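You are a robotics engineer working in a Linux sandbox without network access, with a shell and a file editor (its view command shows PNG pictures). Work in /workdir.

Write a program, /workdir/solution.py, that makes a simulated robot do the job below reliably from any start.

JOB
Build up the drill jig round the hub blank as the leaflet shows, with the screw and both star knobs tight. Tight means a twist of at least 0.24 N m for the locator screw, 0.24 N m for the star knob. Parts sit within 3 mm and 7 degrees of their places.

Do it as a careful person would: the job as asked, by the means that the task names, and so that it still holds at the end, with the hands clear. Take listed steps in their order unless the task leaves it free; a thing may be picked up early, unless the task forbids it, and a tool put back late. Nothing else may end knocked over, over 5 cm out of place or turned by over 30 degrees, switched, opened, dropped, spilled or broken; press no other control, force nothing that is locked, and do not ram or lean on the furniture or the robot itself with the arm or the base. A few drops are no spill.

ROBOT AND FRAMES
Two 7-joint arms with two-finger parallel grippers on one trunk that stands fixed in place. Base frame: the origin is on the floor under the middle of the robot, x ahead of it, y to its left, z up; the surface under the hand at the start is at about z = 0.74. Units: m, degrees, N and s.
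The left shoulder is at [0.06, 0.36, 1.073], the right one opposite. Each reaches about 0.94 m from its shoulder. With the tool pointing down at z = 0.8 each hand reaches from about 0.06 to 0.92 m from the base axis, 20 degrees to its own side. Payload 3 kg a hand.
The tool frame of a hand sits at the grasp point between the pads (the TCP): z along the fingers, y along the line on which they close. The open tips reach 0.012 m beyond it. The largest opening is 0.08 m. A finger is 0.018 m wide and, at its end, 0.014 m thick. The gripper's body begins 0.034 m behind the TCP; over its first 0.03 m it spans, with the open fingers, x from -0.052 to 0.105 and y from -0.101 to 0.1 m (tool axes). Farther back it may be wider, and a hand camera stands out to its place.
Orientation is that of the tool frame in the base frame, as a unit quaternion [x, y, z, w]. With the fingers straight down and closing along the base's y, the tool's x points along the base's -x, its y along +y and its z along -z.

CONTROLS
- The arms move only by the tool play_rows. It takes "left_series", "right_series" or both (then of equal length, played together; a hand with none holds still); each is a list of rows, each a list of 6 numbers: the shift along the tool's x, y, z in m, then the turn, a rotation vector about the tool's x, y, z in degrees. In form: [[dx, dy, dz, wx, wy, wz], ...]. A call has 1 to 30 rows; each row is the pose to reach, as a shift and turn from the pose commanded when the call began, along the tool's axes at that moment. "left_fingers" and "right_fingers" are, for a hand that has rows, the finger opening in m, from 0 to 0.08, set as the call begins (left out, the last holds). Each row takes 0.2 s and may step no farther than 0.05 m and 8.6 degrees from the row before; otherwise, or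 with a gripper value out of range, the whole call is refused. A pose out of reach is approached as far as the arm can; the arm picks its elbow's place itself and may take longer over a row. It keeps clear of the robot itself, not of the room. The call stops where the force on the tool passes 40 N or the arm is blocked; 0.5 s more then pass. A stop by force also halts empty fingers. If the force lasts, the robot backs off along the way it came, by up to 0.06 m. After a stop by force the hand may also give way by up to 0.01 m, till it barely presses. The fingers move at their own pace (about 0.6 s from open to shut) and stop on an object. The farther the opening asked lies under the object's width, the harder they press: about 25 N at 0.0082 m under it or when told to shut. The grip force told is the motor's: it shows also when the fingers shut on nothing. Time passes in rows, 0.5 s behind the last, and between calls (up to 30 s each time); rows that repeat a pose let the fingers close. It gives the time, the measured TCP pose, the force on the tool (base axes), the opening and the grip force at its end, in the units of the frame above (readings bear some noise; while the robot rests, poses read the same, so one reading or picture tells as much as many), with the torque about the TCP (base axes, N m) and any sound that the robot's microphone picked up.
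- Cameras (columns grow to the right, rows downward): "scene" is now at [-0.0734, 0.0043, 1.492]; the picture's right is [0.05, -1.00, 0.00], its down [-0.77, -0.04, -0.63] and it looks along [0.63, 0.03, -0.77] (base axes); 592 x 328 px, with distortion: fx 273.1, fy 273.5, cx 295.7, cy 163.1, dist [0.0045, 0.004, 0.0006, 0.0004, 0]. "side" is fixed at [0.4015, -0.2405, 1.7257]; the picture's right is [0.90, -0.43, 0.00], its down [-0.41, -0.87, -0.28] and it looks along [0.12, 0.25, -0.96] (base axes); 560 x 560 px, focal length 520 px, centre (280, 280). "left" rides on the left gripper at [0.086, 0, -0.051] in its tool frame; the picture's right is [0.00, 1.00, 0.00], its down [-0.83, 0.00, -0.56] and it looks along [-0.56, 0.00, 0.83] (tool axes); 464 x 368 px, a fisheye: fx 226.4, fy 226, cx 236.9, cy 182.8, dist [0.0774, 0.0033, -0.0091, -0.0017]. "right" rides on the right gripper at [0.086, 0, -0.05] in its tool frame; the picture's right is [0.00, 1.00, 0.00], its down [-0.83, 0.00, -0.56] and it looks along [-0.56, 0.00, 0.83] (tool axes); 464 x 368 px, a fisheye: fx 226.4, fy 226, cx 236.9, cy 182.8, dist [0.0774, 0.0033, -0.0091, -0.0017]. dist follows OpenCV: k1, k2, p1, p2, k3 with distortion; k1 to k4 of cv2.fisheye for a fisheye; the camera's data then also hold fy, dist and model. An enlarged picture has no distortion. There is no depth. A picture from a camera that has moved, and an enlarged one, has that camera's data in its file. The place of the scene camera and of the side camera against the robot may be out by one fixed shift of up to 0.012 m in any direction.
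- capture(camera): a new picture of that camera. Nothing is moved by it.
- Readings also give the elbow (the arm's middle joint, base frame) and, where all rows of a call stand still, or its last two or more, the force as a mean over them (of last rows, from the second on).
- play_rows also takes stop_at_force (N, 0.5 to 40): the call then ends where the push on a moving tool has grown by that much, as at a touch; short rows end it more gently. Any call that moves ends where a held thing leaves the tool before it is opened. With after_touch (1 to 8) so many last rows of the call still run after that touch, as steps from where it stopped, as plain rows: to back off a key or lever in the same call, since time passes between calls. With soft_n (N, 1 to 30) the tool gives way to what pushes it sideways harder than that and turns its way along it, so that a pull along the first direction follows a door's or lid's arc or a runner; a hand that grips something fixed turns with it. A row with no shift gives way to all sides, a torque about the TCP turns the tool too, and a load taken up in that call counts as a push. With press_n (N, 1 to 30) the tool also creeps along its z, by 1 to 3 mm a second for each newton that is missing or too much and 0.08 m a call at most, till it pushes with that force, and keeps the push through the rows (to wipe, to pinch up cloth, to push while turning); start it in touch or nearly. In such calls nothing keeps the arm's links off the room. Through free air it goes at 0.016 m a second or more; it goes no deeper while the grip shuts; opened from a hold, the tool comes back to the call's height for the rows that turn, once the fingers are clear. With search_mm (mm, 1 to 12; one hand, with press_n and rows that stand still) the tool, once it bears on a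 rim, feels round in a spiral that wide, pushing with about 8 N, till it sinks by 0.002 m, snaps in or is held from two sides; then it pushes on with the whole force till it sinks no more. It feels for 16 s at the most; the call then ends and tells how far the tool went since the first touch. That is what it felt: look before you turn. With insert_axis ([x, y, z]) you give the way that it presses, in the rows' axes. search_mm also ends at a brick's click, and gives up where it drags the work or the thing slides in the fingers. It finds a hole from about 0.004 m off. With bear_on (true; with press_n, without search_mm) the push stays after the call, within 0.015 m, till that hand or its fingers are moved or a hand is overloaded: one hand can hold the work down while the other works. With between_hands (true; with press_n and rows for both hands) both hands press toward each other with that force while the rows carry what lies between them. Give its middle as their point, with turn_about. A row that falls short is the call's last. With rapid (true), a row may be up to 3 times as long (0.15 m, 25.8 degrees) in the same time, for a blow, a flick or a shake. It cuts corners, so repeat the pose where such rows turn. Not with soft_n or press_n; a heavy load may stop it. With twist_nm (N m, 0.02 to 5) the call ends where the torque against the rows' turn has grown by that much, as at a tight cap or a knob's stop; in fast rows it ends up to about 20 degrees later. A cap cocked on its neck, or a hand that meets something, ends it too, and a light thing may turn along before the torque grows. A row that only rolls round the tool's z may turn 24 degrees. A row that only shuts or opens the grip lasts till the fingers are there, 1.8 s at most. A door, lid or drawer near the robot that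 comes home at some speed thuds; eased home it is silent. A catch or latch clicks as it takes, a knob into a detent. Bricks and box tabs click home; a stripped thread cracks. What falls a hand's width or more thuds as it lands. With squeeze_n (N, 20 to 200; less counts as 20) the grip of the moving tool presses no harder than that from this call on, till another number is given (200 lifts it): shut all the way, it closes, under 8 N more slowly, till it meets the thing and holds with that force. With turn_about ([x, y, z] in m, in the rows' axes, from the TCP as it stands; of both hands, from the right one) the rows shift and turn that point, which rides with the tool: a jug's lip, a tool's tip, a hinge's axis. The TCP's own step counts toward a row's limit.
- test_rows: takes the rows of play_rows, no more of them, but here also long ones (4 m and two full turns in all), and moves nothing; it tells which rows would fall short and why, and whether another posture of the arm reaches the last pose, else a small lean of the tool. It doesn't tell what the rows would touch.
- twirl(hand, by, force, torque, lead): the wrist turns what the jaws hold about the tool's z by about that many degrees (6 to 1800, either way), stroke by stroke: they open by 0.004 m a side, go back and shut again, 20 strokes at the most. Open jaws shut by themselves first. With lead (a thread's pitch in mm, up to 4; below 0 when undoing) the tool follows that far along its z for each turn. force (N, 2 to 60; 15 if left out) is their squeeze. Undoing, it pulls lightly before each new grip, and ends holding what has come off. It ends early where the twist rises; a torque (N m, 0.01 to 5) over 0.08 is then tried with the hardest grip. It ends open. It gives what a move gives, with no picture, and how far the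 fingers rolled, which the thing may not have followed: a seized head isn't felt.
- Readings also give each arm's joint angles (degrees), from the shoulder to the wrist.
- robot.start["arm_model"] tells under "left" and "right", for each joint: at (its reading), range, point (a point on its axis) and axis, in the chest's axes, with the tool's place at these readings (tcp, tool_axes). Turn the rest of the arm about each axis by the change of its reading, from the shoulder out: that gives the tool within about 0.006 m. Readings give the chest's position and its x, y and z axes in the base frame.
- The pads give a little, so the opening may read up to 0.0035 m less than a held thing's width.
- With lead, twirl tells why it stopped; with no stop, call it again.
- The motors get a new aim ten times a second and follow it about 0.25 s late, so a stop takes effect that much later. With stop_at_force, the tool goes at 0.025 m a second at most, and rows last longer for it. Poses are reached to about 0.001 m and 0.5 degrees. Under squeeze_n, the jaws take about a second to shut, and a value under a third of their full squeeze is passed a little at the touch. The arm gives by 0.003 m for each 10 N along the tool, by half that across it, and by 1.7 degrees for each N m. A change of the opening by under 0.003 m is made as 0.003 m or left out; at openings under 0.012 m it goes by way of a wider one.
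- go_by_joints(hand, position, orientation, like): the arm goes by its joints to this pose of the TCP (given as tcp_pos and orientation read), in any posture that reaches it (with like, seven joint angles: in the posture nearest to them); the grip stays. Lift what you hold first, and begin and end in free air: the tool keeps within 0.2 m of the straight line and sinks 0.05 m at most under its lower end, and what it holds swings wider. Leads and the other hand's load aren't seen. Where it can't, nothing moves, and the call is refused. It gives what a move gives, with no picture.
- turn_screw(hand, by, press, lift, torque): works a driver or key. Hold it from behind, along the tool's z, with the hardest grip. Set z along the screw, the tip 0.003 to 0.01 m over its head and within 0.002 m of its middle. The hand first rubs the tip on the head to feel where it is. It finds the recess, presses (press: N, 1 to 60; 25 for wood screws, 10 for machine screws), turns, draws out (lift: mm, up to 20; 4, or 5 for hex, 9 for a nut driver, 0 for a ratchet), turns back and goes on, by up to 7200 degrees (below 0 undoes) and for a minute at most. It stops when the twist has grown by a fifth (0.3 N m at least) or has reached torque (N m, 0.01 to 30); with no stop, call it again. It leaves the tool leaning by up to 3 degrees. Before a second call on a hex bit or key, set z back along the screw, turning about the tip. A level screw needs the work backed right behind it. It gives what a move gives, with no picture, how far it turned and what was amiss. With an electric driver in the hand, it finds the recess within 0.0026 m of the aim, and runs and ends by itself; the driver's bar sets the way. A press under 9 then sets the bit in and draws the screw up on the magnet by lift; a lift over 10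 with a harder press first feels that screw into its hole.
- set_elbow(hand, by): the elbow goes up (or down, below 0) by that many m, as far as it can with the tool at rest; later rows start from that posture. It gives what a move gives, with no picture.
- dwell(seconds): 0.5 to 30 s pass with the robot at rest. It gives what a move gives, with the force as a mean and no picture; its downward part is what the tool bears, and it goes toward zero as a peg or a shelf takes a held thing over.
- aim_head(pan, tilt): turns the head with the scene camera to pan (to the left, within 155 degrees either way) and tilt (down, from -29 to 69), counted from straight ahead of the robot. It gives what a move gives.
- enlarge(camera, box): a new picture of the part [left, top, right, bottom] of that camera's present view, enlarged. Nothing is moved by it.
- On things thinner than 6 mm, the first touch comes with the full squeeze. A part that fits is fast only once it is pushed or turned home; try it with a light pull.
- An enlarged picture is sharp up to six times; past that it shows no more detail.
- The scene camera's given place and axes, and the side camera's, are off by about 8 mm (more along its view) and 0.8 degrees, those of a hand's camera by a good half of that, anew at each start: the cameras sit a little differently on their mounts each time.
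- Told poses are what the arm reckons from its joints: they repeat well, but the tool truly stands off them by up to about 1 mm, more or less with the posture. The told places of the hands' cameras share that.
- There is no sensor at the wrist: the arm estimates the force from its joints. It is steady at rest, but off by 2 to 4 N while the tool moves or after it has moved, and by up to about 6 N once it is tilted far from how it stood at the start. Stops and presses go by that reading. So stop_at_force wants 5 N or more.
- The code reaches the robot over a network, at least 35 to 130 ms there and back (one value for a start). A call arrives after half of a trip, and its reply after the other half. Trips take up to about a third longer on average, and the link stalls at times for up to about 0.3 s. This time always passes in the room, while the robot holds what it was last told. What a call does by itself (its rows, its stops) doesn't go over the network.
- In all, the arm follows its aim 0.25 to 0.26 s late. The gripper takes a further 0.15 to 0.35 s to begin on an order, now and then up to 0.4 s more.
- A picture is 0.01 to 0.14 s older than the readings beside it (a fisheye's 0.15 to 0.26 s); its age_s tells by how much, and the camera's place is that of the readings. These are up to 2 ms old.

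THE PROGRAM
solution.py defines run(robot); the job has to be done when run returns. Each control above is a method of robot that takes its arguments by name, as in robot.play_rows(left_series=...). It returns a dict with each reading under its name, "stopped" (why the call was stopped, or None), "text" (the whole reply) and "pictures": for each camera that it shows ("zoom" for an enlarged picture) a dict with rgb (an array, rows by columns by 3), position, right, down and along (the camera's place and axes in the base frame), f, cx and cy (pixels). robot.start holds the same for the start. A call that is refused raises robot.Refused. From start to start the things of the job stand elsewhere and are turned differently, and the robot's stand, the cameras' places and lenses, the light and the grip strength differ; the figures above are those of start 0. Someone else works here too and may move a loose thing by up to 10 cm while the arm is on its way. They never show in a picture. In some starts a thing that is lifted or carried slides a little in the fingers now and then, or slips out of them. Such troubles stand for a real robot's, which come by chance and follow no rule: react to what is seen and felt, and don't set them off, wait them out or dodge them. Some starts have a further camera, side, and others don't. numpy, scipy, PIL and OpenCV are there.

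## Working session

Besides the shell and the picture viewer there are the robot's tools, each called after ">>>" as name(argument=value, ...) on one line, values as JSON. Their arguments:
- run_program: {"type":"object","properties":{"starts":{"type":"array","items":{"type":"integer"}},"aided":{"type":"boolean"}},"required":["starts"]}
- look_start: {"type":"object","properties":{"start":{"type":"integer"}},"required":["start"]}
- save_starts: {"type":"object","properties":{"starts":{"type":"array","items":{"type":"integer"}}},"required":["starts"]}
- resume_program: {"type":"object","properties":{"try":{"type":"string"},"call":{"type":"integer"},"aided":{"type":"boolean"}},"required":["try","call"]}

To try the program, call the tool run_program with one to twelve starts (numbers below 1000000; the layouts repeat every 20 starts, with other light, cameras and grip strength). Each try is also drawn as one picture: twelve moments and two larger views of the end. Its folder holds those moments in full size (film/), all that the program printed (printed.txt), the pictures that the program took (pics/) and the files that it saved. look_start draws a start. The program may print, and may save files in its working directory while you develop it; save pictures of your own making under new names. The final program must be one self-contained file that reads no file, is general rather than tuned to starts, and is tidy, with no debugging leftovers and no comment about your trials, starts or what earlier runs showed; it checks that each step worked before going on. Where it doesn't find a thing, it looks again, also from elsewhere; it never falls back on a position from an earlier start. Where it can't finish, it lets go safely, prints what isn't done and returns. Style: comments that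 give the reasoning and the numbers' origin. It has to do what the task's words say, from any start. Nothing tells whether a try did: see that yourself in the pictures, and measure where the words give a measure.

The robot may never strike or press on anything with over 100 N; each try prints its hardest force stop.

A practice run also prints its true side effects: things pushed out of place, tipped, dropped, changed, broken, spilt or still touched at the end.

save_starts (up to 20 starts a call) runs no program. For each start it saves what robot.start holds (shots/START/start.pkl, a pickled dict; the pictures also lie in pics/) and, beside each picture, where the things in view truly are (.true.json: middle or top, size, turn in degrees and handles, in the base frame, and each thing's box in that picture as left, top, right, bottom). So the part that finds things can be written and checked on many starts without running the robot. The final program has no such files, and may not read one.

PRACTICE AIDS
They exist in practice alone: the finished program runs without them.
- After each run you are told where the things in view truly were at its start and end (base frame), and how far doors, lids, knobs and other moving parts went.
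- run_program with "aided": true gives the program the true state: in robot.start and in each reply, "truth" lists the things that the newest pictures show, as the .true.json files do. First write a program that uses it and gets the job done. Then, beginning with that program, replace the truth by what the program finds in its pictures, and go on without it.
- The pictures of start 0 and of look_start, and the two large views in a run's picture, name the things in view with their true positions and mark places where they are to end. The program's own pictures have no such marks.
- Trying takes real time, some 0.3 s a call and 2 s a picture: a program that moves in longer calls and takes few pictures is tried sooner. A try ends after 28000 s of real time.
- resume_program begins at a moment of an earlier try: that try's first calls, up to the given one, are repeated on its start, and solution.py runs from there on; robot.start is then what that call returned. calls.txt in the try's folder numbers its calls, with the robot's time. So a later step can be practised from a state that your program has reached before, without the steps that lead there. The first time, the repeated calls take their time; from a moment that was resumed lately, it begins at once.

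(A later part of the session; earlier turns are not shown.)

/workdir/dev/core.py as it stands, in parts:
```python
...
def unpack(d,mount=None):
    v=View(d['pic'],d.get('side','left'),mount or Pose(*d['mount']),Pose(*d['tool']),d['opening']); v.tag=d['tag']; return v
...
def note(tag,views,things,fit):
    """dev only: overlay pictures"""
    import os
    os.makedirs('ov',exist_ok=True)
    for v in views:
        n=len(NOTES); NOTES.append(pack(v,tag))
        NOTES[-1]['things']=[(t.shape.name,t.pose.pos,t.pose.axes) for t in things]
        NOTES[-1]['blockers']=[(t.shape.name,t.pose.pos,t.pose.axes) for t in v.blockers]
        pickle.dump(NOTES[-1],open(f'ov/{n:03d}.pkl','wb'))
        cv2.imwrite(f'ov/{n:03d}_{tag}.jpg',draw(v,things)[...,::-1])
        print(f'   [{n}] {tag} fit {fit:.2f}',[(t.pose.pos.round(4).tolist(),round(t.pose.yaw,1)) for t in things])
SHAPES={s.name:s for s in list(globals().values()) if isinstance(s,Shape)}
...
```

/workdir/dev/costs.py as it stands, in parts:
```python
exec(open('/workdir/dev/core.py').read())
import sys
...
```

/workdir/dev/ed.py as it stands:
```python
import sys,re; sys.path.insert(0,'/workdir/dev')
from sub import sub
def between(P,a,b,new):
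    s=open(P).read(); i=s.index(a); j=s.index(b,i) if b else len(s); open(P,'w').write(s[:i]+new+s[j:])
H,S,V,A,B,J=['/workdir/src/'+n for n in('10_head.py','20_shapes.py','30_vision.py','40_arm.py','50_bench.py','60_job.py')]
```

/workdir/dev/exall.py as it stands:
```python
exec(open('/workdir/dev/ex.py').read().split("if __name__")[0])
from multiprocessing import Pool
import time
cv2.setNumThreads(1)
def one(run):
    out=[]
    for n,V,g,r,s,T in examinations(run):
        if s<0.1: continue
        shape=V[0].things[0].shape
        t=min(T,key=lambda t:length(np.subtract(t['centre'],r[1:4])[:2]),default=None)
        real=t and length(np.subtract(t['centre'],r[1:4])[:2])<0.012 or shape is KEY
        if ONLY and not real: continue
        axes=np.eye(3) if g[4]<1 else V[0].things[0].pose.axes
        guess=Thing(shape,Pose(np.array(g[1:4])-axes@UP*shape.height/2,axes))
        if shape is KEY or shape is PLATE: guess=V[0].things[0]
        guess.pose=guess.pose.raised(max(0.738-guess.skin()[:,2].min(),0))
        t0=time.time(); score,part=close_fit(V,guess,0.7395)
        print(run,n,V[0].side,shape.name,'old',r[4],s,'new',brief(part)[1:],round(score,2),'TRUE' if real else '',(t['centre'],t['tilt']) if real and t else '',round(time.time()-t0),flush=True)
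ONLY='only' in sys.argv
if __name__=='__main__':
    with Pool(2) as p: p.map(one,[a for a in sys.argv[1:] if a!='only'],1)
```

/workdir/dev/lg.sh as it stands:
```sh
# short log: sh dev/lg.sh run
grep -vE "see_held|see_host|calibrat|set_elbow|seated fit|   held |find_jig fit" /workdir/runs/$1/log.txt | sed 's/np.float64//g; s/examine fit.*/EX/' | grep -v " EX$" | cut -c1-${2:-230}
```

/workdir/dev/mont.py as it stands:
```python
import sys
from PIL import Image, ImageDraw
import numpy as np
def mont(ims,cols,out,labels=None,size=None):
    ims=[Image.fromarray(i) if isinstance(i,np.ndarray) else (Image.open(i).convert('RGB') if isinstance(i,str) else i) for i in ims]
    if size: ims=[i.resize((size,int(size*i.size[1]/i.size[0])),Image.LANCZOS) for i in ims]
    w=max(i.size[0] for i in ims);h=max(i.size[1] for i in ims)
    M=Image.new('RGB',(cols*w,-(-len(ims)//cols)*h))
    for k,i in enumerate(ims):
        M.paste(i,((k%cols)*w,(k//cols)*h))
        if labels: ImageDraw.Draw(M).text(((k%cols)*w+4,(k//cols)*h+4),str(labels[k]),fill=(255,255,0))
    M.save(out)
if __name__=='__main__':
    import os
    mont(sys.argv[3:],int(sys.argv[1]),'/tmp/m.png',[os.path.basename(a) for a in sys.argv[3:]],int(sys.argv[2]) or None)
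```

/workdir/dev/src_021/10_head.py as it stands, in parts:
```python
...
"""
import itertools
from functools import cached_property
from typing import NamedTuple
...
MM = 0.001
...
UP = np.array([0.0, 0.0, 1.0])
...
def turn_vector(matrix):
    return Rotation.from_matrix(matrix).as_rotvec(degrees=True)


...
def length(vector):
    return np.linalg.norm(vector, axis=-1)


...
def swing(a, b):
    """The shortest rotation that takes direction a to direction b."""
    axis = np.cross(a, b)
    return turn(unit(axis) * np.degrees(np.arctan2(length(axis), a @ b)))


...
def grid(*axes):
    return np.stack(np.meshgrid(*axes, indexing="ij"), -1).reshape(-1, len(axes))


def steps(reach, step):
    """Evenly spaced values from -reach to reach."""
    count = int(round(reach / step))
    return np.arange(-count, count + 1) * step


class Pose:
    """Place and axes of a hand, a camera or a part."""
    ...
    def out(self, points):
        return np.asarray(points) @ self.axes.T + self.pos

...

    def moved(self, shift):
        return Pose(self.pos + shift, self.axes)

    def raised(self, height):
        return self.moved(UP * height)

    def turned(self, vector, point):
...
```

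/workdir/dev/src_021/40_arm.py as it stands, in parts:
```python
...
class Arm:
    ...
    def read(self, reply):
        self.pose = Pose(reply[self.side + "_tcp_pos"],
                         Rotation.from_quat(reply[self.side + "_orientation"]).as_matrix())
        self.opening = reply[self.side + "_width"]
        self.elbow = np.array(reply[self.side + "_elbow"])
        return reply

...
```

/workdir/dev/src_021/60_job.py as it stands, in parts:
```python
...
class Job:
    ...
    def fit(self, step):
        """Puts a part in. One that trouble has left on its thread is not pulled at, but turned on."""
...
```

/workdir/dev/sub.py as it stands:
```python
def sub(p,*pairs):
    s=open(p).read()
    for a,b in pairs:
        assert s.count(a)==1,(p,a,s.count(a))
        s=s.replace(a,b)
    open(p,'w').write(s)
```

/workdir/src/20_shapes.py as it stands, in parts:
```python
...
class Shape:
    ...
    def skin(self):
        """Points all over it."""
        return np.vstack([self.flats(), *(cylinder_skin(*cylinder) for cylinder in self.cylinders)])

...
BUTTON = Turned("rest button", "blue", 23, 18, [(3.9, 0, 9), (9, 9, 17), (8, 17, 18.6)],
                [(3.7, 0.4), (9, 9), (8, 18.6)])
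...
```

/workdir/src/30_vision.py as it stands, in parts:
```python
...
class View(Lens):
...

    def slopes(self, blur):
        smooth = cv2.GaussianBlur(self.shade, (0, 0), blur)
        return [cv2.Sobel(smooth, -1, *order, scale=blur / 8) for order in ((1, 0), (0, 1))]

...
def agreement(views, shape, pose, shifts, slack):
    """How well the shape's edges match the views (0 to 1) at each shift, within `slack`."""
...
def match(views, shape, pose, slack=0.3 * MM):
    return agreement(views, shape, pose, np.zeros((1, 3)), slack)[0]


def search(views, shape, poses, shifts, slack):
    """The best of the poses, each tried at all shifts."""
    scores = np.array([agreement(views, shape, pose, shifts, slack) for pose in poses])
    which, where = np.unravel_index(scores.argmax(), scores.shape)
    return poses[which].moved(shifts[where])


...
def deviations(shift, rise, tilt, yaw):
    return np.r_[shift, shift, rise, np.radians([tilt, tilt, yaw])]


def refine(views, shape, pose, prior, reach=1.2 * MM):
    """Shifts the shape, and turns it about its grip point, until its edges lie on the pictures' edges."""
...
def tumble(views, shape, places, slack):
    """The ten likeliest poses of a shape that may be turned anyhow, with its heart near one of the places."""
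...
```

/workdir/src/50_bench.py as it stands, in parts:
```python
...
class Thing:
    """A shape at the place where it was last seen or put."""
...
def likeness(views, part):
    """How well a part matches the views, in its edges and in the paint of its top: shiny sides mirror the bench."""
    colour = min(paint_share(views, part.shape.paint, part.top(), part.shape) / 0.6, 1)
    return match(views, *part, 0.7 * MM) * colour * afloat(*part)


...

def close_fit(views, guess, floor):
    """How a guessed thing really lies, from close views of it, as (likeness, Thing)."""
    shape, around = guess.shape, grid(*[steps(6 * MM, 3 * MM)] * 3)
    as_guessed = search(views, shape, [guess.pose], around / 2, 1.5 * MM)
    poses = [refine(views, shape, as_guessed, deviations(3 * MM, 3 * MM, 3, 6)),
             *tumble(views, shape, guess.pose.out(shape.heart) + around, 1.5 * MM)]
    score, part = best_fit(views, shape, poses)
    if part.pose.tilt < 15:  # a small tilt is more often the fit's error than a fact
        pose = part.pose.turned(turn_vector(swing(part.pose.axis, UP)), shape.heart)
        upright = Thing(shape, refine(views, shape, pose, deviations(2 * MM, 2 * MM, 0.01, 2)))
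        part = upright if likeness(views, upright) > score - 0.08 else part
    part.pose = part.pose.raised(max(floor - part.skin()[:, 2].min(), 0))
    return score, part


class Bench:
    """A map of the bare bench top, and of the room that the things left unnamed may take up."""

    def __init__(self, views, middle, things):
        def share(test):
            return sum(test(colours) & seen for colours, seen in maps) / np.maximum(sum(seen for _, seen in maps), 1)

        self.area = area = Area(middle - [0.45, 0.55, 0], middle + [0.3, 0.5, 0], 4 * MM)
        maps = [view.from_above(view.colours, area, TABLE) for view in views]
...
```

```bash
cd /workdir && cat > dev/ex.py <<'EOF'
exec(open('/workdir/dev/core.py').read())
import re,ast
def load_note(run,n):
    d=pickle.load(open(f'/workdir/runs/{run}/ov/{n:03d}.pkl','rb')); v=unpack(d)
    v.things=[Thing(SHAPES[n],Pose(p,a)) for n,p,a in d['things']]
    v.blockers=[Thing(SHAPES[n],Pose(p,a)) for n,p,a in d['blockers']]
    return v
def examinations(run):
    """(n, views, guess brief, result brief, score, truths)"""
    L=open(f'/workdir/runs/{run}/log.txt').read().replace('np.float64','').split('\n')
    for i,l in enumerate(L):
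        m=re.match(r"\s+examined guess (\(.*?\)) -> (\(.*?\)) ([-\d.]+) \d+s; truth (.*)",l)
        if m:
            n=int(re.match(r'\s+\[(\d+)\]',L[i+1]).group(1))
            yield (n,[load_note(run,n+k) for k in range(4)],ast.literal_eval(m.group(1)),ast.literal_eval(m.group(2)),float(m.group(3)),ast.literal_eval(m.group(4)))
EOF
sed -i 's/        if ONLY and not real: continue/        if ONLY and not real or NAME not in shape.name: continue/; s/^ONLY=.*/ONLY="only" in sys.argv; import os; NAME=os.environ.get("NAME","")/' dev/exall.py
cat > /tmp/e.py <<'EOF'
exec(open('/workdir/dev/ed.py').read())
between(V,"    for which in np.argsort(-scores.max(1))[:10]:","def fit_mount",'''    best, axes = scores.max(1), np.array([pose.axes for pose in poses])
    for _ in range(10):
        which = best.argmax()
        # Its neighbours within 25 degrees would only lead to the same fit.
        same = (abs(axes - axes[which]) if len(shape.rolls) > 2 else abs(axes - axes[which])[..., 2:])
        best[np.linalg.norm(same, axis=1).max(1) < 0.43] = -1
        pose = poses[which].moved(shifts[scores[which].argmax()])
        for scale in (1, 0.7, 0.5, 0.35):
            turned = [pose.turned(8 * scale * way, shape.heart) for way in around[length(around) <= 1]]
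            pose = search(views, shape, turned, around * slack * scale, slack * scale)
        yield refine(views, shape, pose, deviations(3 * MM, 3 * MM, 6, 6))


''')
EOF
python3 /tmp/e.py; NAME=button OMP_NUM_THREADS=1 python3 dev/exall.py only 021_start602 021_start607 2>&1 | sort -s -k1,1 | sed 's/np.float64//g; s/021_start//'
```

```text
602 165 right rest button old 30 0.39 new (0.596, -0.121, 0.75, 168) 0.34 TRUE ([0.596, -0.122, 0.748], 57) 7
602 169 right rest button old 15 0.41 new (0.596, -0.122, 0.751, 160) 0.34 TRUE ([0.596, -0.122, 0.748], 57) 5
602 173 right rest button old 0 0.62 new (0.481, -0.161, 0.749, 0) 0.62 TRUE ([0.481, -0.162, 0.749], 0) 5
602 179 right rest button old 16 0.4 new (0.567, -0.144, 0.749, 177) 0.3 TRUE ([0.566, -0.145, 0.748], 57) 5
602 183 right rest button old 16 0.39 new (0.598, -0.123, 0.748, 57) 0.34 TRUE ([0.596, -0.122, 0.748], 57) 5
602 203 right rest button old 37 0.39 new (0.565, -0.144, 0.752, 131) 0.28 TRUE ([0.566, -0.145, 0.748], 57) 5
602 207 right rest button old 16 0.4 new (0.596, -0.121, 0.75, 166) 0.34 TRUE ([0.596, -0.122, 0.748], 57) 5
602 228 right rest button old 16 0.38 new (0.566, -0.144, 0.748, 51) 0.27 TRUE ([0.566, -0.145, 0.748], 57) 4
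602 232 right rest button old 18 0.4 new (0.596, -0.123, 0.749, 18) 0.0 TRUE ([0.596, -0.122, 0.748], 57) 5
602 257 right rest button old 19 0.39 new (0.564, -0.146, 0.748, 57) 0.31 TRUE ([0.566, -0.145, 0.748], 57) 5
602 261 right rest button old 14 0.42 new (0.567, -0.144, 0.749, 0) 0.0 TRUE ([0.566, -0.145, 0.748], 57) 5
602 298 right rest button old 66 0.47 new (0.667, -0.012, 0.766, 66) 0.46 TRUE ([0.666, -0.013, 0.767], 72) 5
602 302 right rest button old 70 0.46 new (0.667, -0.012, 0.766, 70) 0.46 TRUE ([0.666, -0.013, 0.767], 72) 5
602 306 right rest button old 18 0.42 new (0.597, -0.121, 0.748, 54) 0.36 TRUE ([0.596, -0.122, 0.748], 57) 4
602 332 right rest button old 34 0.31 new (0.455, -0.385, 0.749, 31) 0.3 TRUE ([0.456, -0.385, 0.749], 90) 5
602 336 right rest button old 23 0.39 new (0.596, -0.121, 0.75, 169) 0.32 TRUE ([0.596, -0.122, 0.748], 57) 5
602 340 right rest button old 37 0.32 new (0.459, -0.384, 0.749, 39) 0.29 TRUE ([0.456, -0.385, 0.749], 90) 5
602 362 right rest button old 19 0.4 new (0.596, -0.122, 0.749, 18) 0.0 TRUE ([0.596, -0.122, 0.748], 57) 5
602 366 right rest button old 34 0.31 new (0.459, -0.384, 0.749, 46) 0.29 TRUE ([0.456, -0.385, 0.749], 90) 5
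607 144 left rest button old 178 0.8 new (0.343, 0.032, 0.749, 179) 0.81 TRUE ([0.342, 0.033, 0.749], 180) 8
607 179 left rest button old 22 0.38 new (0.395, 0.012, 0.748, 87) 0.53 TRUE ([0.394, 0.013, 0.749], 90) 5
607 208 left rest button old 26 0.37 new (0.395, 0.012, 0.749, 91) 0.57 TRUE ([0.394, 0.013, 0.749], 90) 5
607 233 left rest button old 91 0.55 new (0.395, 0.012, 0.749, 91) 0.55 TRUE ([0.394, 0.013, 0.749], 90) 5
607 237 left rest button old 89 0.52 new (0.395, 0.012, 0.748, 89) 0.52 TRUE ([0.394, 0.013, 0.749], 90) 4
```

```bash
cd /workdir && cat > /tmp/e.py <<'EOF'
exec(open('/workdir/dev/ed.py').read())
sub(H,("import itertools\n","import copy\nimport itertools\n"))
sub(V,('''    def slopes(self, blur):''','''    def moved(self, shift):
        view = copy.copy(self)
        view.pose = self.pose.moved(shift)
        return view

    def slopes(self, blur):'''))
between(B,"def close_fit","class Bench",'''def reconcile(views, shape, pose, tilt):
    """Refines a pose while each view may shift by 2 mm, as a turned hand's camera may err; as (likeness, Thing)."""
    shifts = grid(steps(2 * MM, 0.5 * MM), steps(2 * MM, 0.5 * MM), [0])
    for slack in (1.2 * MM, 0.8 * MM, 0.6 * MM):
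        errors = np.array([shifts[agreement([view], shape, pose, shifts, slack).argmax()] for view in views])
        moved = [view.moved(errors.mean(0) - error) for view, error in zip(views, errors)]
        pose = refine(moved, shape, pose.moved(errors.mean(0)), deviations(2 * MM, 2 * MM, tilt, 4), slack)
    return likeness(moved, Thing(shape, pose)), Thing(shape, pose)


def close_fit(views, guess, floor):
    """How a guessed thing really lies, from close views of it, as (likeness, Thing)."""
    shape, around = guess.shape, grid(*[steps(6 * MM, 3 * MM)] * 3)
    poses = [search(views, shape, [guess.pose], around / 2, 1.5 * MM),
             *tumble(views, shape, guess.pose.out(shape.heart) + around, 1.5 * MM)]
    score, part = max((reconcile(views, shape, pose, 6) for pose in poses), key=lambda fit: fit[0])
    if part.pose.tilt < 15:  # a small tilt is more often the fit's error than a fact
        upright = reconcile(views, shape, part.pose.turned(turn_vector(swing(part.pose.axis, UP)), shape.heart), 0.01)
        part = upright[1] if upright[0] > score - 0.08 else part
    part.pose = part.pose.raised(max(floor - part.skin()[:, 2].min(), 0))
    return score, part


''')
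EOF
python3 /tmp/e.py; NAME=button OMP_NUM_THREADS=1 python3 dev/exall.py only 021_start602 021_start607 2>&1 | sort -s -k1,1 | sed 's/np.float64//g; s/021_start//'
```

```text
602 165 right rest button old 30 0.39 new (0.596, -0.122, 0.748, 56) 0.59 TRUE ([0.596, -0.122, 0.748], 57) 8
602 169 right rest button old 15 0.41 new (0.596, -0.119, 0.749, 37) 0.4 TRUE ([0.596, -0.122, 0.748], 57) 8
602 173 right rest button old 0 0.62 new (0.481, -0.162, 0.75, 0) 0.86 TRUE ([0.481, -0.162, 0.749], 0) 9
602 179 right rest button old 16 0.4 new (0.566, -0.144, 0.75, 172) 0.33 TRUE ([0.566, -0.145, 0.748], 57) 8
602 183 right rest button old 16 0.39 new (0.595, -0.122, 0.748, 56) 0.6 TRUE ([0.596, -0.122, 0.748], 57) 8
602 203 right rest button old 37 0.39 new (0.565, -0.145, 0.749, 175) 0.35 TRUE ([0.566, -0.145, 0.748], 57) 9
602 207 right rest button old 16 0.4 new (0.595, -0.122, 0.748, 56) 0.6 TRUE ([0.596, -0.122, 0.748], 57) 8
602 228 right rest button old 16 0.38 new (0.567, -0.143, 0.751, 160) 0.37 TRUE ([0.566, -0.145, 0.748], 57) 9
602 232 right rest button old 18 0.4 new (0.597, -0.122, 0.751, 163) 0.39 TRUE ([0.596, -0.122, 0.748], 57) 8
602 257 right rest button old 19 0.39 new (0.565, -0.144, 0.748, 57) 0.59 TRUE ([0.566, -0.145, 0.748], 57) 8
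602 261 right rest button old 14 0.42 new (0.565, -0.145, 0.749, 16) 0.43 TRUE ([0.566, -0.145, 0.748], 57) 8
602 298 right rest button old 66 0.47 new (0.666, -0.012, 0.766, 71) 0.6 TRUE ([0.666, -0.013, 0.767], 72) 9
602 302 right rest button old 70 0.46 new (0.666, -0.012, 0.766, 71) 0.61 TRUE ([0.666, -0.013, 0.767], 72) 8
602 306 right rest button old 18 0.42 new (0.596, -0.122, 0.748, 56) 0.59 TRUE ([0.596, -0.122, 0.748], 57) 9
602 332 right rest button old 34 0.31 new (0.458, -0.383, 0.749, 42) 0.37 TRUE ([0.456, -0.385, 0.749], 90) 8
602 336 right rest button old 23 0.39 new (0.595, -0.122, 0.75, 170) 0.38 TRUE ([0.596, -0.122, 0.748], 57) 9
602 340 right rest button old 37 0.32 new (0.458, -0.384, 0.749, 39) 0.4 TRUE ([0.456, -0.385, 0.749], 90) 9
602 362 right rest button old 19 0.4 new (0.598, -0.12, 0.751, 156) 0.34 TRUE ([0.596, -0.122, 0.748], 57) 9
602 366 right rest button old 34 0.31 new (0.458, -0.385, 0.749, 33) 0.33 TRUE ([0.456, -0.385, 0.749], 90) 8
607 144 left rest button old 178 0.8 new (0.342, 0.032, 0.75, 177) 0.8 TRUE ([0.342, 0.033, 0.749], 180) 8
607 179 left rest button old 22 0.38 new (0.395, 0.012, 0.749, 91) 0.55 TRUE ([0.394, 0.013, 0.749], 90) 8
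607 208 left rest button old 26 0.37 new (0.395, 0.013, 0.748, 88) 0.59 TRUE ([0.394, 0.013, 0.749], 90) 8
607 233 left rest button old 91 0.55 new (0.395, 0.012, 0.749, 90) 0.58 TRUE ([0.394, 0.013, 0.749], 90) 8
607 237 left rest button old 89 0.52 new (0.395, 0.012, 0.749, 90) 0.58 TRUE ([0.394, 0.013, 0.749], 90) 8
```

```bash
cd /workdir && cat > /tmp/e.py <<'EOF'
exec(open('/workdir/dev/ed.py').read())
between(B,"    shape, around = guess.shape, grid(*[steps(6 * MM, 3 * MM)] * 3)","    if part.pose.tilt < 15",'''    shape, around = guess.shape, grid(*[steps(6 * MM, 3 * MM)] * 3)
    poses = [guess.pose]
    for view in views:  # each by itself, since they disagree a little
        poses += itertools.islice(tumble([view], shape, guess.pose.out(shape.heart) + around, 1.5 * MM), 4)
    poses = [search(views, shape, [pose], grid(*[steps(8 * MM, 2 * MM)] * 3), 2 * MM) for pose in poses]
    score, part = max((reconcile(views, shape, pose, 6) for pose in poses), key=lambda fit: fit[0])
''')
EOF
python3 /tmp/e.py; OMP_NUM_THREADS=1 timeout 575 python3 dev/exall.py only 021_start602 021_start607 021_start611 2>&1 | sort -s -k1,1 | sed 's/np.float64//g; s/021_start//'
```

```text
602 30 right centre locator old 5 0.37 new (0.778, -0.115, 0.753, 0) 0.65 TRUE ([0.778, -0.115, 0.753], 0) 12
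602 38 right centre locator old 0 0.33 new (0.777, -0.115, 0.755, 0) 0.64 TRUE ([0.778, -0.115, 0.753], 0) 13
602 50 right centre locator old 0 0.3 new (0.778, -0.115, 0.754, 0) 0.65 TRUE ([0.778, -0.115, 0.753], 0) 12
602 86 right hex key old 10 0.55 new (0.471, -0.222, 0.793, 0) 0.58 TRUE  41
602 93 right hex key old 179 0.6 new (0.598, -0.01, 0.796, 179) 0.78 TRUE  40
602 165 right rest button old 30 0.39 new (0.596, -0.122, 0.748, 56) 0.6 TRUE ([0.596, -0.122, 0.748], 57) 8
602 169 right rest button old 15 0.41 new (0.595, -0.122, 0.748, 56) 0.59 TRUE ([0.596, -0.122, 0.748], 57) 8
602 173 right rest button old 0 0.62 new (0.481, -0.162, 0.749, 0) 0.86 TRUE ([0.481, -0.162, 0.749], 0) 8
602 179 right rest button old 16 0.4 new (0.566, -0.144, 0.748, 57) 0.6 TRUE ([0.566, -0.145, 0.748], 57) 8
602 183 right rest button old 16 0.39 new (0.597, -0.122, 0.749, 39) 0.4 TRUE ([0.596, -0.122, 0.748], 57) 8
602 203 right rest button old 37 0.39 new (0.566, -0.144, 0.749, 0) 0.39 TRUE ([0.566, -0.145, 0.748], 57) 8
602 207 right rest button old 16 0.4 new (0.595, -0.124, 0.75, 21) 0.44 TRUE ([0.596, -0.122, 0.748], 57) 8
602 228 right rest button old 16 0.38 new (0.565, -0.145, 0.748, 57) 0.6 TRUE ([0.566, -0.145, 0.748], 57) 9
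602 232 right rest button old 18 0.4 new (0.595, -0.122, 0.749, 57) 0.59 TRUE ([0.596, -0.122, 0.748], 57) 9
602 257 right rest button old 19 0.39 new (0.567, -0.143, 0.75, 29) 0.4 TRUE ([0.566, -0.145, 0.748], 57) 9
602 261 right rest button old 14 0.42 new (0.565, -0.144, 0.748, 57) 0.59 TRUE ([0.566, -0.145, 0.748], 57) 9
602 298 right rest button old 66 0.47 new (0.666, -0.012, 0.764, 71) 0.62 TRUE ([0.666, -0.013, 0.767], 72) 8
602 302 right rest button old 70 0.46 new (0.666, -0.013, 0.767, 72) 0.61 TRUE ([0.666, -0.013, 0.767], 72) 9
602 306 right rest button old 18 0.42 new (0.594, -0.123, 0.75, 21) 0.43 TRUE ([0.596, -0.122, 0.748], 57) 9
602 332 right rest button old 34 0.31 new (0.453, -0.385, 0.749, 45) 0.33 TRUE ([0.456, -0.385, 0.749], 90) 9
602 336 right rest button old 23 0.39 new (0.595, -0.124, 0.75, 26) 0.4 TRUE ([0.596, -0.122, 0.748], 57) 8
602 340 right rest button old 37 0.32 new (0.455, -0.386, 0.75, 90) 0.54 TRUE ([0.456, -0.385, 0.749], 90) 8
602 362 right rest button old 19 0.4 new (0.596, -0.122, 0.751, 160) 0.37 TRUE ([0.596, -0.122, 0.748], 57) 8
602 366 right rest button old 34 0.31 new (0.455, -0.385, 0.749, 91) 0.53 TRUE ([0.456, -0.385, 0.749], 90) 8
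607 24 left centre locator old 0 0.44 new (0.633, 0.064, 0.753, 0) 0.64 TRUE ([0.632, 0.065, 0.753], 0) 12
607 28 left centre locator old 0 0.48 new (0.632, 0.065, 0.755, 0) 0.64 TRUE ([0.632, 0.065, 0.753], 0) 11
607 51 left centre locator old 0 0.3 new (0.546, 0.012, 0.773, 0) 0.44 TRUE ([0.545, 0.012, 0.773], 0) 12
607 55 left centre locator old 0 0.66 new (0.546, 0.012, 0.771, 0) 0.73 TRUE ([0.545, 0.012, 0.773], 0) 12
607 80 left locator screw old 0 0.62 new (0.537, 0.037, 0.78, 0) 0.62 TRUE ([0.536, 0.037, 0.781], 0) 11
607 98 right hex key old 8 0.57 new (0.313, -0.196, 0.795, 0) 0.59 TRUE  41
607 105 right hex key old 91 0.67 new (0.423, -0.123, 0.759, 90) 0.68 TRUE  40
607 144 left rest button old 178 0.8 new (0.343, 0.032, 0.749, 176) 0.8 TRUE ([0.342, 0.033, 0.749], 180) 8
607 179 left rest button old 22 0.38 new (0.395, 0.012, 0.748, 90) 0.57 TRUE ([0.394, 0.013, 0.749], 90) 8
607 208 left rest button old 26 0.37 new (0.395, 0.012, 0.749, 91) 0.57 TRUE ([0.394, 0.013, 0.749], 90) 8
607 233 left rest button old 91 0.55 new (0.392, 0.014, 0.75, 171) 0.4 TRUE ([0.394, 0.013, 0.749], 90) 8
607 237 left rest button old 89 0.52 new (0.395, 0.013, 0.748, 89) 0.57 TRUE ([0.394, 0.013, 0.749], 90) 8
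607 313 right spacer sleeve old 0 0.73 new (0.517, -0.08, 0.781, 0) 0.74 TRUE ([0.517, -0.079, 0.781], 0) 12
607 338 left bush plate old 25 0.93 new (0.456, 0.06, 0.778, 25) 0.93 TRUE ([0.455, 0.061, 0.778], 24) 62
611 40 left centre locator old 0 0.36 new (0.485, 0.013, 0.756, 0) 0.67 TRUE ([0.486, 0.013, 0.753], 0) 12
611 55 left centre locator old 0 0.49 new (0.566, 0.013, 0.754, 180) 0.78 TRUE ([0.566, 0.013, 0.754], 180) 11
611 64 left centre locator old 0 0.4 new (0.566, 0.013, 0.754, 180) 0.73 TRUE ([0.566, 0.013, 0.754], 180) 11
611 68 left centre locator old 180 0.4 new (0.566, 0.013, 0.753, 180) 0.76 TRUE ([0.566, 0.013, 0.754], 180) 10
611 94 left centre locator old 180 0.4 new (0.566, 0.013, 0.753, 180) 0.73 TRUE ([0.566, 0.013, 0.754], 180) 10
611 119 left centre locator old 0 0.37 new (0.566, 0.013, 0.754, 180) 0.71 TRUE ([0.566, 0.013, 0.754], 180) 10
611 123 left centre locator old 180 0.39 new (0.566, 0.013, 0.753, 180) 0.76 TRUE ([0.566, 0.013, 0.754], 180) 10
611 127 left centre locator old 180 0.37 new (0.567, 0.013, 0.753, 180) 0.69 TRUE ([0.566, 0.013, 0.754], 180) 11
611 218 right rest button old 9 0.68 new (0.483, -0.077, 0.751, 175) 0.78 TRUE ([0.484, -0.077, 0.749], 180) 7
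611 239 right rest button old 6 0.69 new (0.485, -0.078, 0.751, 176) 0.79 TRUE ([0.486, -0.077, 0.749], 180) 7
611 260 right rest button old 177 0.74 new (0.622, -0.021, 0.767, 180) 0.77 TRUE ([0.622, -0.021, 0.77], 180) 7
611 288 left hub blank old 20 0.67 new (0.705, 0.101, 0.768, 20) 0.68 TRUE ([0.706, 0.101, 0.769], 20) 11
611 338 right spacer sleeve old 23 0.28 new (0.739, -0.045, 0.764, 0) 0.71 TRUE ([0.74, -0.045, 0.761], 0) 10
611 423 right spacer sleeve old 12 0.36 new (0.739, -0.045, 0.763, 0) 0.7 TRUE ([0.74, -0.045, 0.761], 0) 10
```

```bash
cd /workdir && cat > /tmp/a.py <<'EOF'
exec(open('/workdir/dev/ex.py').read())
from multiprocessing import Pool
cv2.setNumThreads(1)
def one(a):
  run,off=a
  for n,V,g,r,s,T in examinations(run):
    shape=V[0].things[0].shape
    if shape is not BUTTON: continue
    t=min(T,key=lambda t:length(np.subtract(t['centre'],r[1:4])[:2]))
    if length(np.subtract(t['centre'],r[1:4])[:2])>0.012 or t['tilt'] in (0,180): continue
    V=[v.moved(-off*MM*v.pose.axes[:,0]) for v in V]
    heart=np.array(g[1:4]); heart[2]=max(heart[2],0.748)
    res=[]
    for step,slack in ((3,1.5),(2,1.0)):
        P=list(tumble(V,shape,heart+grid(*[steps(6*MM,step*MM)]*3),slack*MM)); L=[likeness(V,Thing(shape,p)) for p in P]; k=np.argmax(L)
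        res.append(f'rank {k} tilt {P[k].tilt:.0f} {L[k]:.2f}')
    print(run,n,t['tilt'],res,flush=True)
with Pool(2) as p: p.map(one,[('021_start602',1.3),('021_start607',0)],1)
EOF
OMP_NUM_THREADS=1 timeout 570 python3 /tmp/a.py | sort -s -k1,1
```

```text
021_start602 165 57 ['rank 9 tilt 57 0.56', 'rank 0 tilt 57 0.55']
021_start602 169 57 ['rank 8 tilt 57 0.58', 'rank 0 tilt 57 0.58']
021_start602 179 57 ['rank 7 tilt 57 0.58', 'rank 0 tilt 57 0.58']
021_start602 183 57 ['rank 1 tilt 56 0.54', 'rank 0 tilt 56 0.54']
021_start602 203 57 ['rank 6 tilt 56 0.57', 'rank 0 tilt 56 0.56']
021_start602 207 57 ['rank 3 tilt 57 0.55', 'rank 0 tilt 57 0.55']
021_start602 228 57 ['rank 2 tilt 56 0.57', 'rank 0 tilt 56 0.57']
021_start602 232 57 ['rank 8 tilt 57 0.56', 'rank 0 tilt 57 0.56']
021_start602 257 57 ['rank 0 tilt 56 0.55', 'rank 0 tilt 56 0.55']
021_start602 261 57 ['rank 8 tilt 57 0.60', 'rank 0 tilt 57 0.59']
021_start602 298 72 ['rank 4 tilt 71 0.60', 'rank 0 tilt 71 0.60']
021_start602 302 72 ['rank 5 tilt 72 0.59', 'rank 1 tilt 72 0.59']
021_start602 306 57 ['rank 1 tilt 57 0.58', 'rank 0 tilt 57 0.58']
021_start602 332 90 ['rank 1 tilt 90 0.53', 'rank 0 tilt 90 0.53']
021_start602 336 57 ['rank 6 tilt 58 0.53', 'rank 0 tilt 58 0.53']
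021_start602 340 90 ['rank 0 tilt 91 0.53', 'rank 0 tilt 91 0.53']
021_start602 362 57 ['rank 1 tilt 57 0.58', 'rank 1 tilt 57 0.58']
021_start602 366 90 ['rank 0 tilt 91 0.53', 'rank 0 tilt 91 0.53']
021_start607 179 90 ['rank 7 tilt 87 0.53', 'rank 0 tilt 87 0.53']
021_start607 208 90 ['rank 6 tilt 90 0.57', 'rank 0 tilt 90 0.58']
021_start607 233 90 ['rank 2 tilt 89 0.55', 'rank 0 tilt 89 0.57']
021_start607 237 90 ['rank 1 tilt 89 0.52', 'rank 0 tilt 89 0.53']
```

```bash
cd /workdir && cat > /tmp/e.py <<'EOF'
exec(open('/workdir/dev/ed.py').read())
between(B,"def reconcile","    if part.pose.tilt < 15",'''def reconcile(views, shape, pose, tilt):
    """Refines a pose while each camera may stand up to 2 mm beside its told place; as (likeness, Thing)."""
    for slack in (1.2 * MM, 0.8 * MM, 0.6 * MM):
        shifts = [steps(2 * MM, 0.25 * MM)[:, None] * view.pose.axes[:, 0] for view in views]
        moved = [view.moved(-way[agreement([view], shape, pose, way, slack).argmax()])
                 for view, way in zip(views, shifts)]
        pose = refine(moved, shape, pose, deviations(2 * MM, 2 * MM, tilt, 4), slack)
    return likeness(moved, Thing(shape, pose)), Thing(shape, pose)


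def close_fit(views, guess, floor):
    """How a guessed thing really lies, from close views of it, as (likeness, Thing)."""
    shape, poses = guess.shape, [guess.pose]
    step = 2 * MM if shape.radius < 30 * MM else 4 * MM
    around = grid(*[steps(8 * MM, step)] * 3)
    for view in views:  # each by itself, since they disagree a little
        across = grid(*[steps(8 * MM, step / 2)] * 2, [0]) @ view.pose.axes.T
        poses += itertools.islice(tumble([view], shape, guess.pose.out(shape.heart) + across + UP * 0 * MM, step / 2), 3)
    poses = [search(views, shape, [pose], around, 2 * MM) for pose in poses]
    score, part = max((reconcile(views, shape, pose, 6) for pose in poses), key=lambda fit: fit[0])
''')
EOF
python3 /tmp/e.py; NAME=button OMP_NUM_THREADS=1 timeout 575 python3 dev/exall.py only 021_start602 021_start607 021_start611 2>&1 | sort -s -k1,1 | sed 's/np.float64//g; s/021_start//'
```

```text
602 165 right rest button old 30 0.39 new (0.596, -0.123, 0.748, 56) 0.6 TRUE ([0.596, -0.122, 0.748], 57) 6
602 169 right rest button old 15 0.41 new (0.596, -0.123, 0.748, 56) 0.58 TRUE ([0.596, -0.122, 0.748], 57) 6
602 173 right rest button old 0 0.62 new (0.482, -0.162, 0.749, 0) 0.86 TRUE ([0.481, -0.162, 0.749], 0) 7
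602 179 right rest button old 16 0.4 new (0.566, -0.145, 0.748, 57) 0.6 TRUE ([0.566, -0.145, 0.748], 57) 7
602 183 right rest button old 16 0.39 new (0.595, -0.123, 0.748, 56) 0.59 TRUE ([0.596, -0.122, 0.748], 57) 6
602 203 right rest button old 37 0.39 new (0.566, -0.145, 0.748, 56) 0.59 TRUE ([0.566, -0.145, 0.748], 57) 7
602 207 right rest button old 16 0.4 new (0.596, -0.123, 0.748, 56) 0.58 TRUE ([0.596, -0.122, 0.748], 57) 6
602 228 right rest button old 16 0.38 new (0.566, -0.145, 0.748, 57) 0.61 TRUE ([0.566, -0.145, 0.748], 57) 6
602 232 right rest button old 18 0.4 new (0.595, -0.123, 0.748, 57) 0.6 TRUE ([0.596, -0.122, 0.748], 57) 6
602 257 right rest button old 19 0.39 new (0.565, -0.145, 0.748, 56) 0.58 TRUE ([0.566, -0.145, 0.748], 57) 6
602 261 right rest button old 14 0.42 new (0.566, -0.145, 0.748, 56) 0.59 TRUE ([0.566, -0.145, 0.748], 57) 7
602 298 right rest button old 66 0.47 new (0.667, -0.012, 0.767, 69) 0.56 TRUE ([0.666, -0.013, 0.767], 72) 7
602 302 right rest button old 70 0.46 new (0.666, -0.013, 0.766, 72) 0.61 TRUE ([0.666, -0.013, 0.767], 72) 6
602 306 right rest button old 18 0.42 new (0.596, -0.122, 0.748, 55) 0.54 TRUE ([0.596, -0.122, 0.748], 57) 6
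602 332 right rest button old 34 0.31 new (0.456, -0.385, 0.749, 92) 0.49 TRUE ([0.456, -0.385, 0.749], 90) 6
602 336 right rest button old 23 0.39 new (0.596, -0.123, 0.748, 56) 0.6 TRUE ([0.596, -0.122, 0.748], 57) 6
602 340 right rest button old 37 0.32 new (0.455, -0.386, 0.749, 90) 0.51 TRUE ([0.456, -0.385, 0.749], 90) 6
602 362 right rest button old 19 0.4 new (0.595, -0.123, 0.748, 56) 0.6 TRUE ([0.596, -0.122, 0.748], 57) 6
602 366 right rest button old 34 0.31 new (0.456, -0.386, 0.749, 91) 0.52 TRUE ([0.456, -0.385, 0.749], 90) 5
607 144 left rest button old 178 0.8 new (0.343, 0.032, 0.749, 179) 0.8 TRUE ([0.342, 0.033, 0.749], 180) 6
607 179 left rest button old 22 0.38 new (0.395, 0.012, 0.749, 91) 0.56 TRUE ([0.394, 0.013, 0.749], 90) 7
607 208 left rest button old 26 0.37 new (0.395, 0.012, 0.749, 90) 0.58 TRUE ([0.394, 0.013, 0.749], 90) 7
607 233 left rest button old 91 0.55 new (0.394, 0.013, 0.748, 88) 0.58 TRUE ([0.394, 0.013, 0.749], 90) 7
607 237 left rest button old 89 0.52 new (0.394, 0.012, 0.748, 88) 0.58 TRUE ([0.394, 0.013, 0.749], 90) 6
611 218 right rest button old 9 0.68 new (0.483, -0.077, 0.75, 176) 0.8 TRUE ([0.484, -0.077, 0.749], 180) 6
611 239 right rest button old 6 0.69 new (0.486, -0.077, 0.749, 177) 0.8 TRUE ([0.486, -0.077, 0.749], 180) 6
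611 260 right rest button old 177 0.74 new (0.621, -0.021, 0.769, 179) 0.75 TRUE ([0.622, -0.021, 0.77], 180) 6
```

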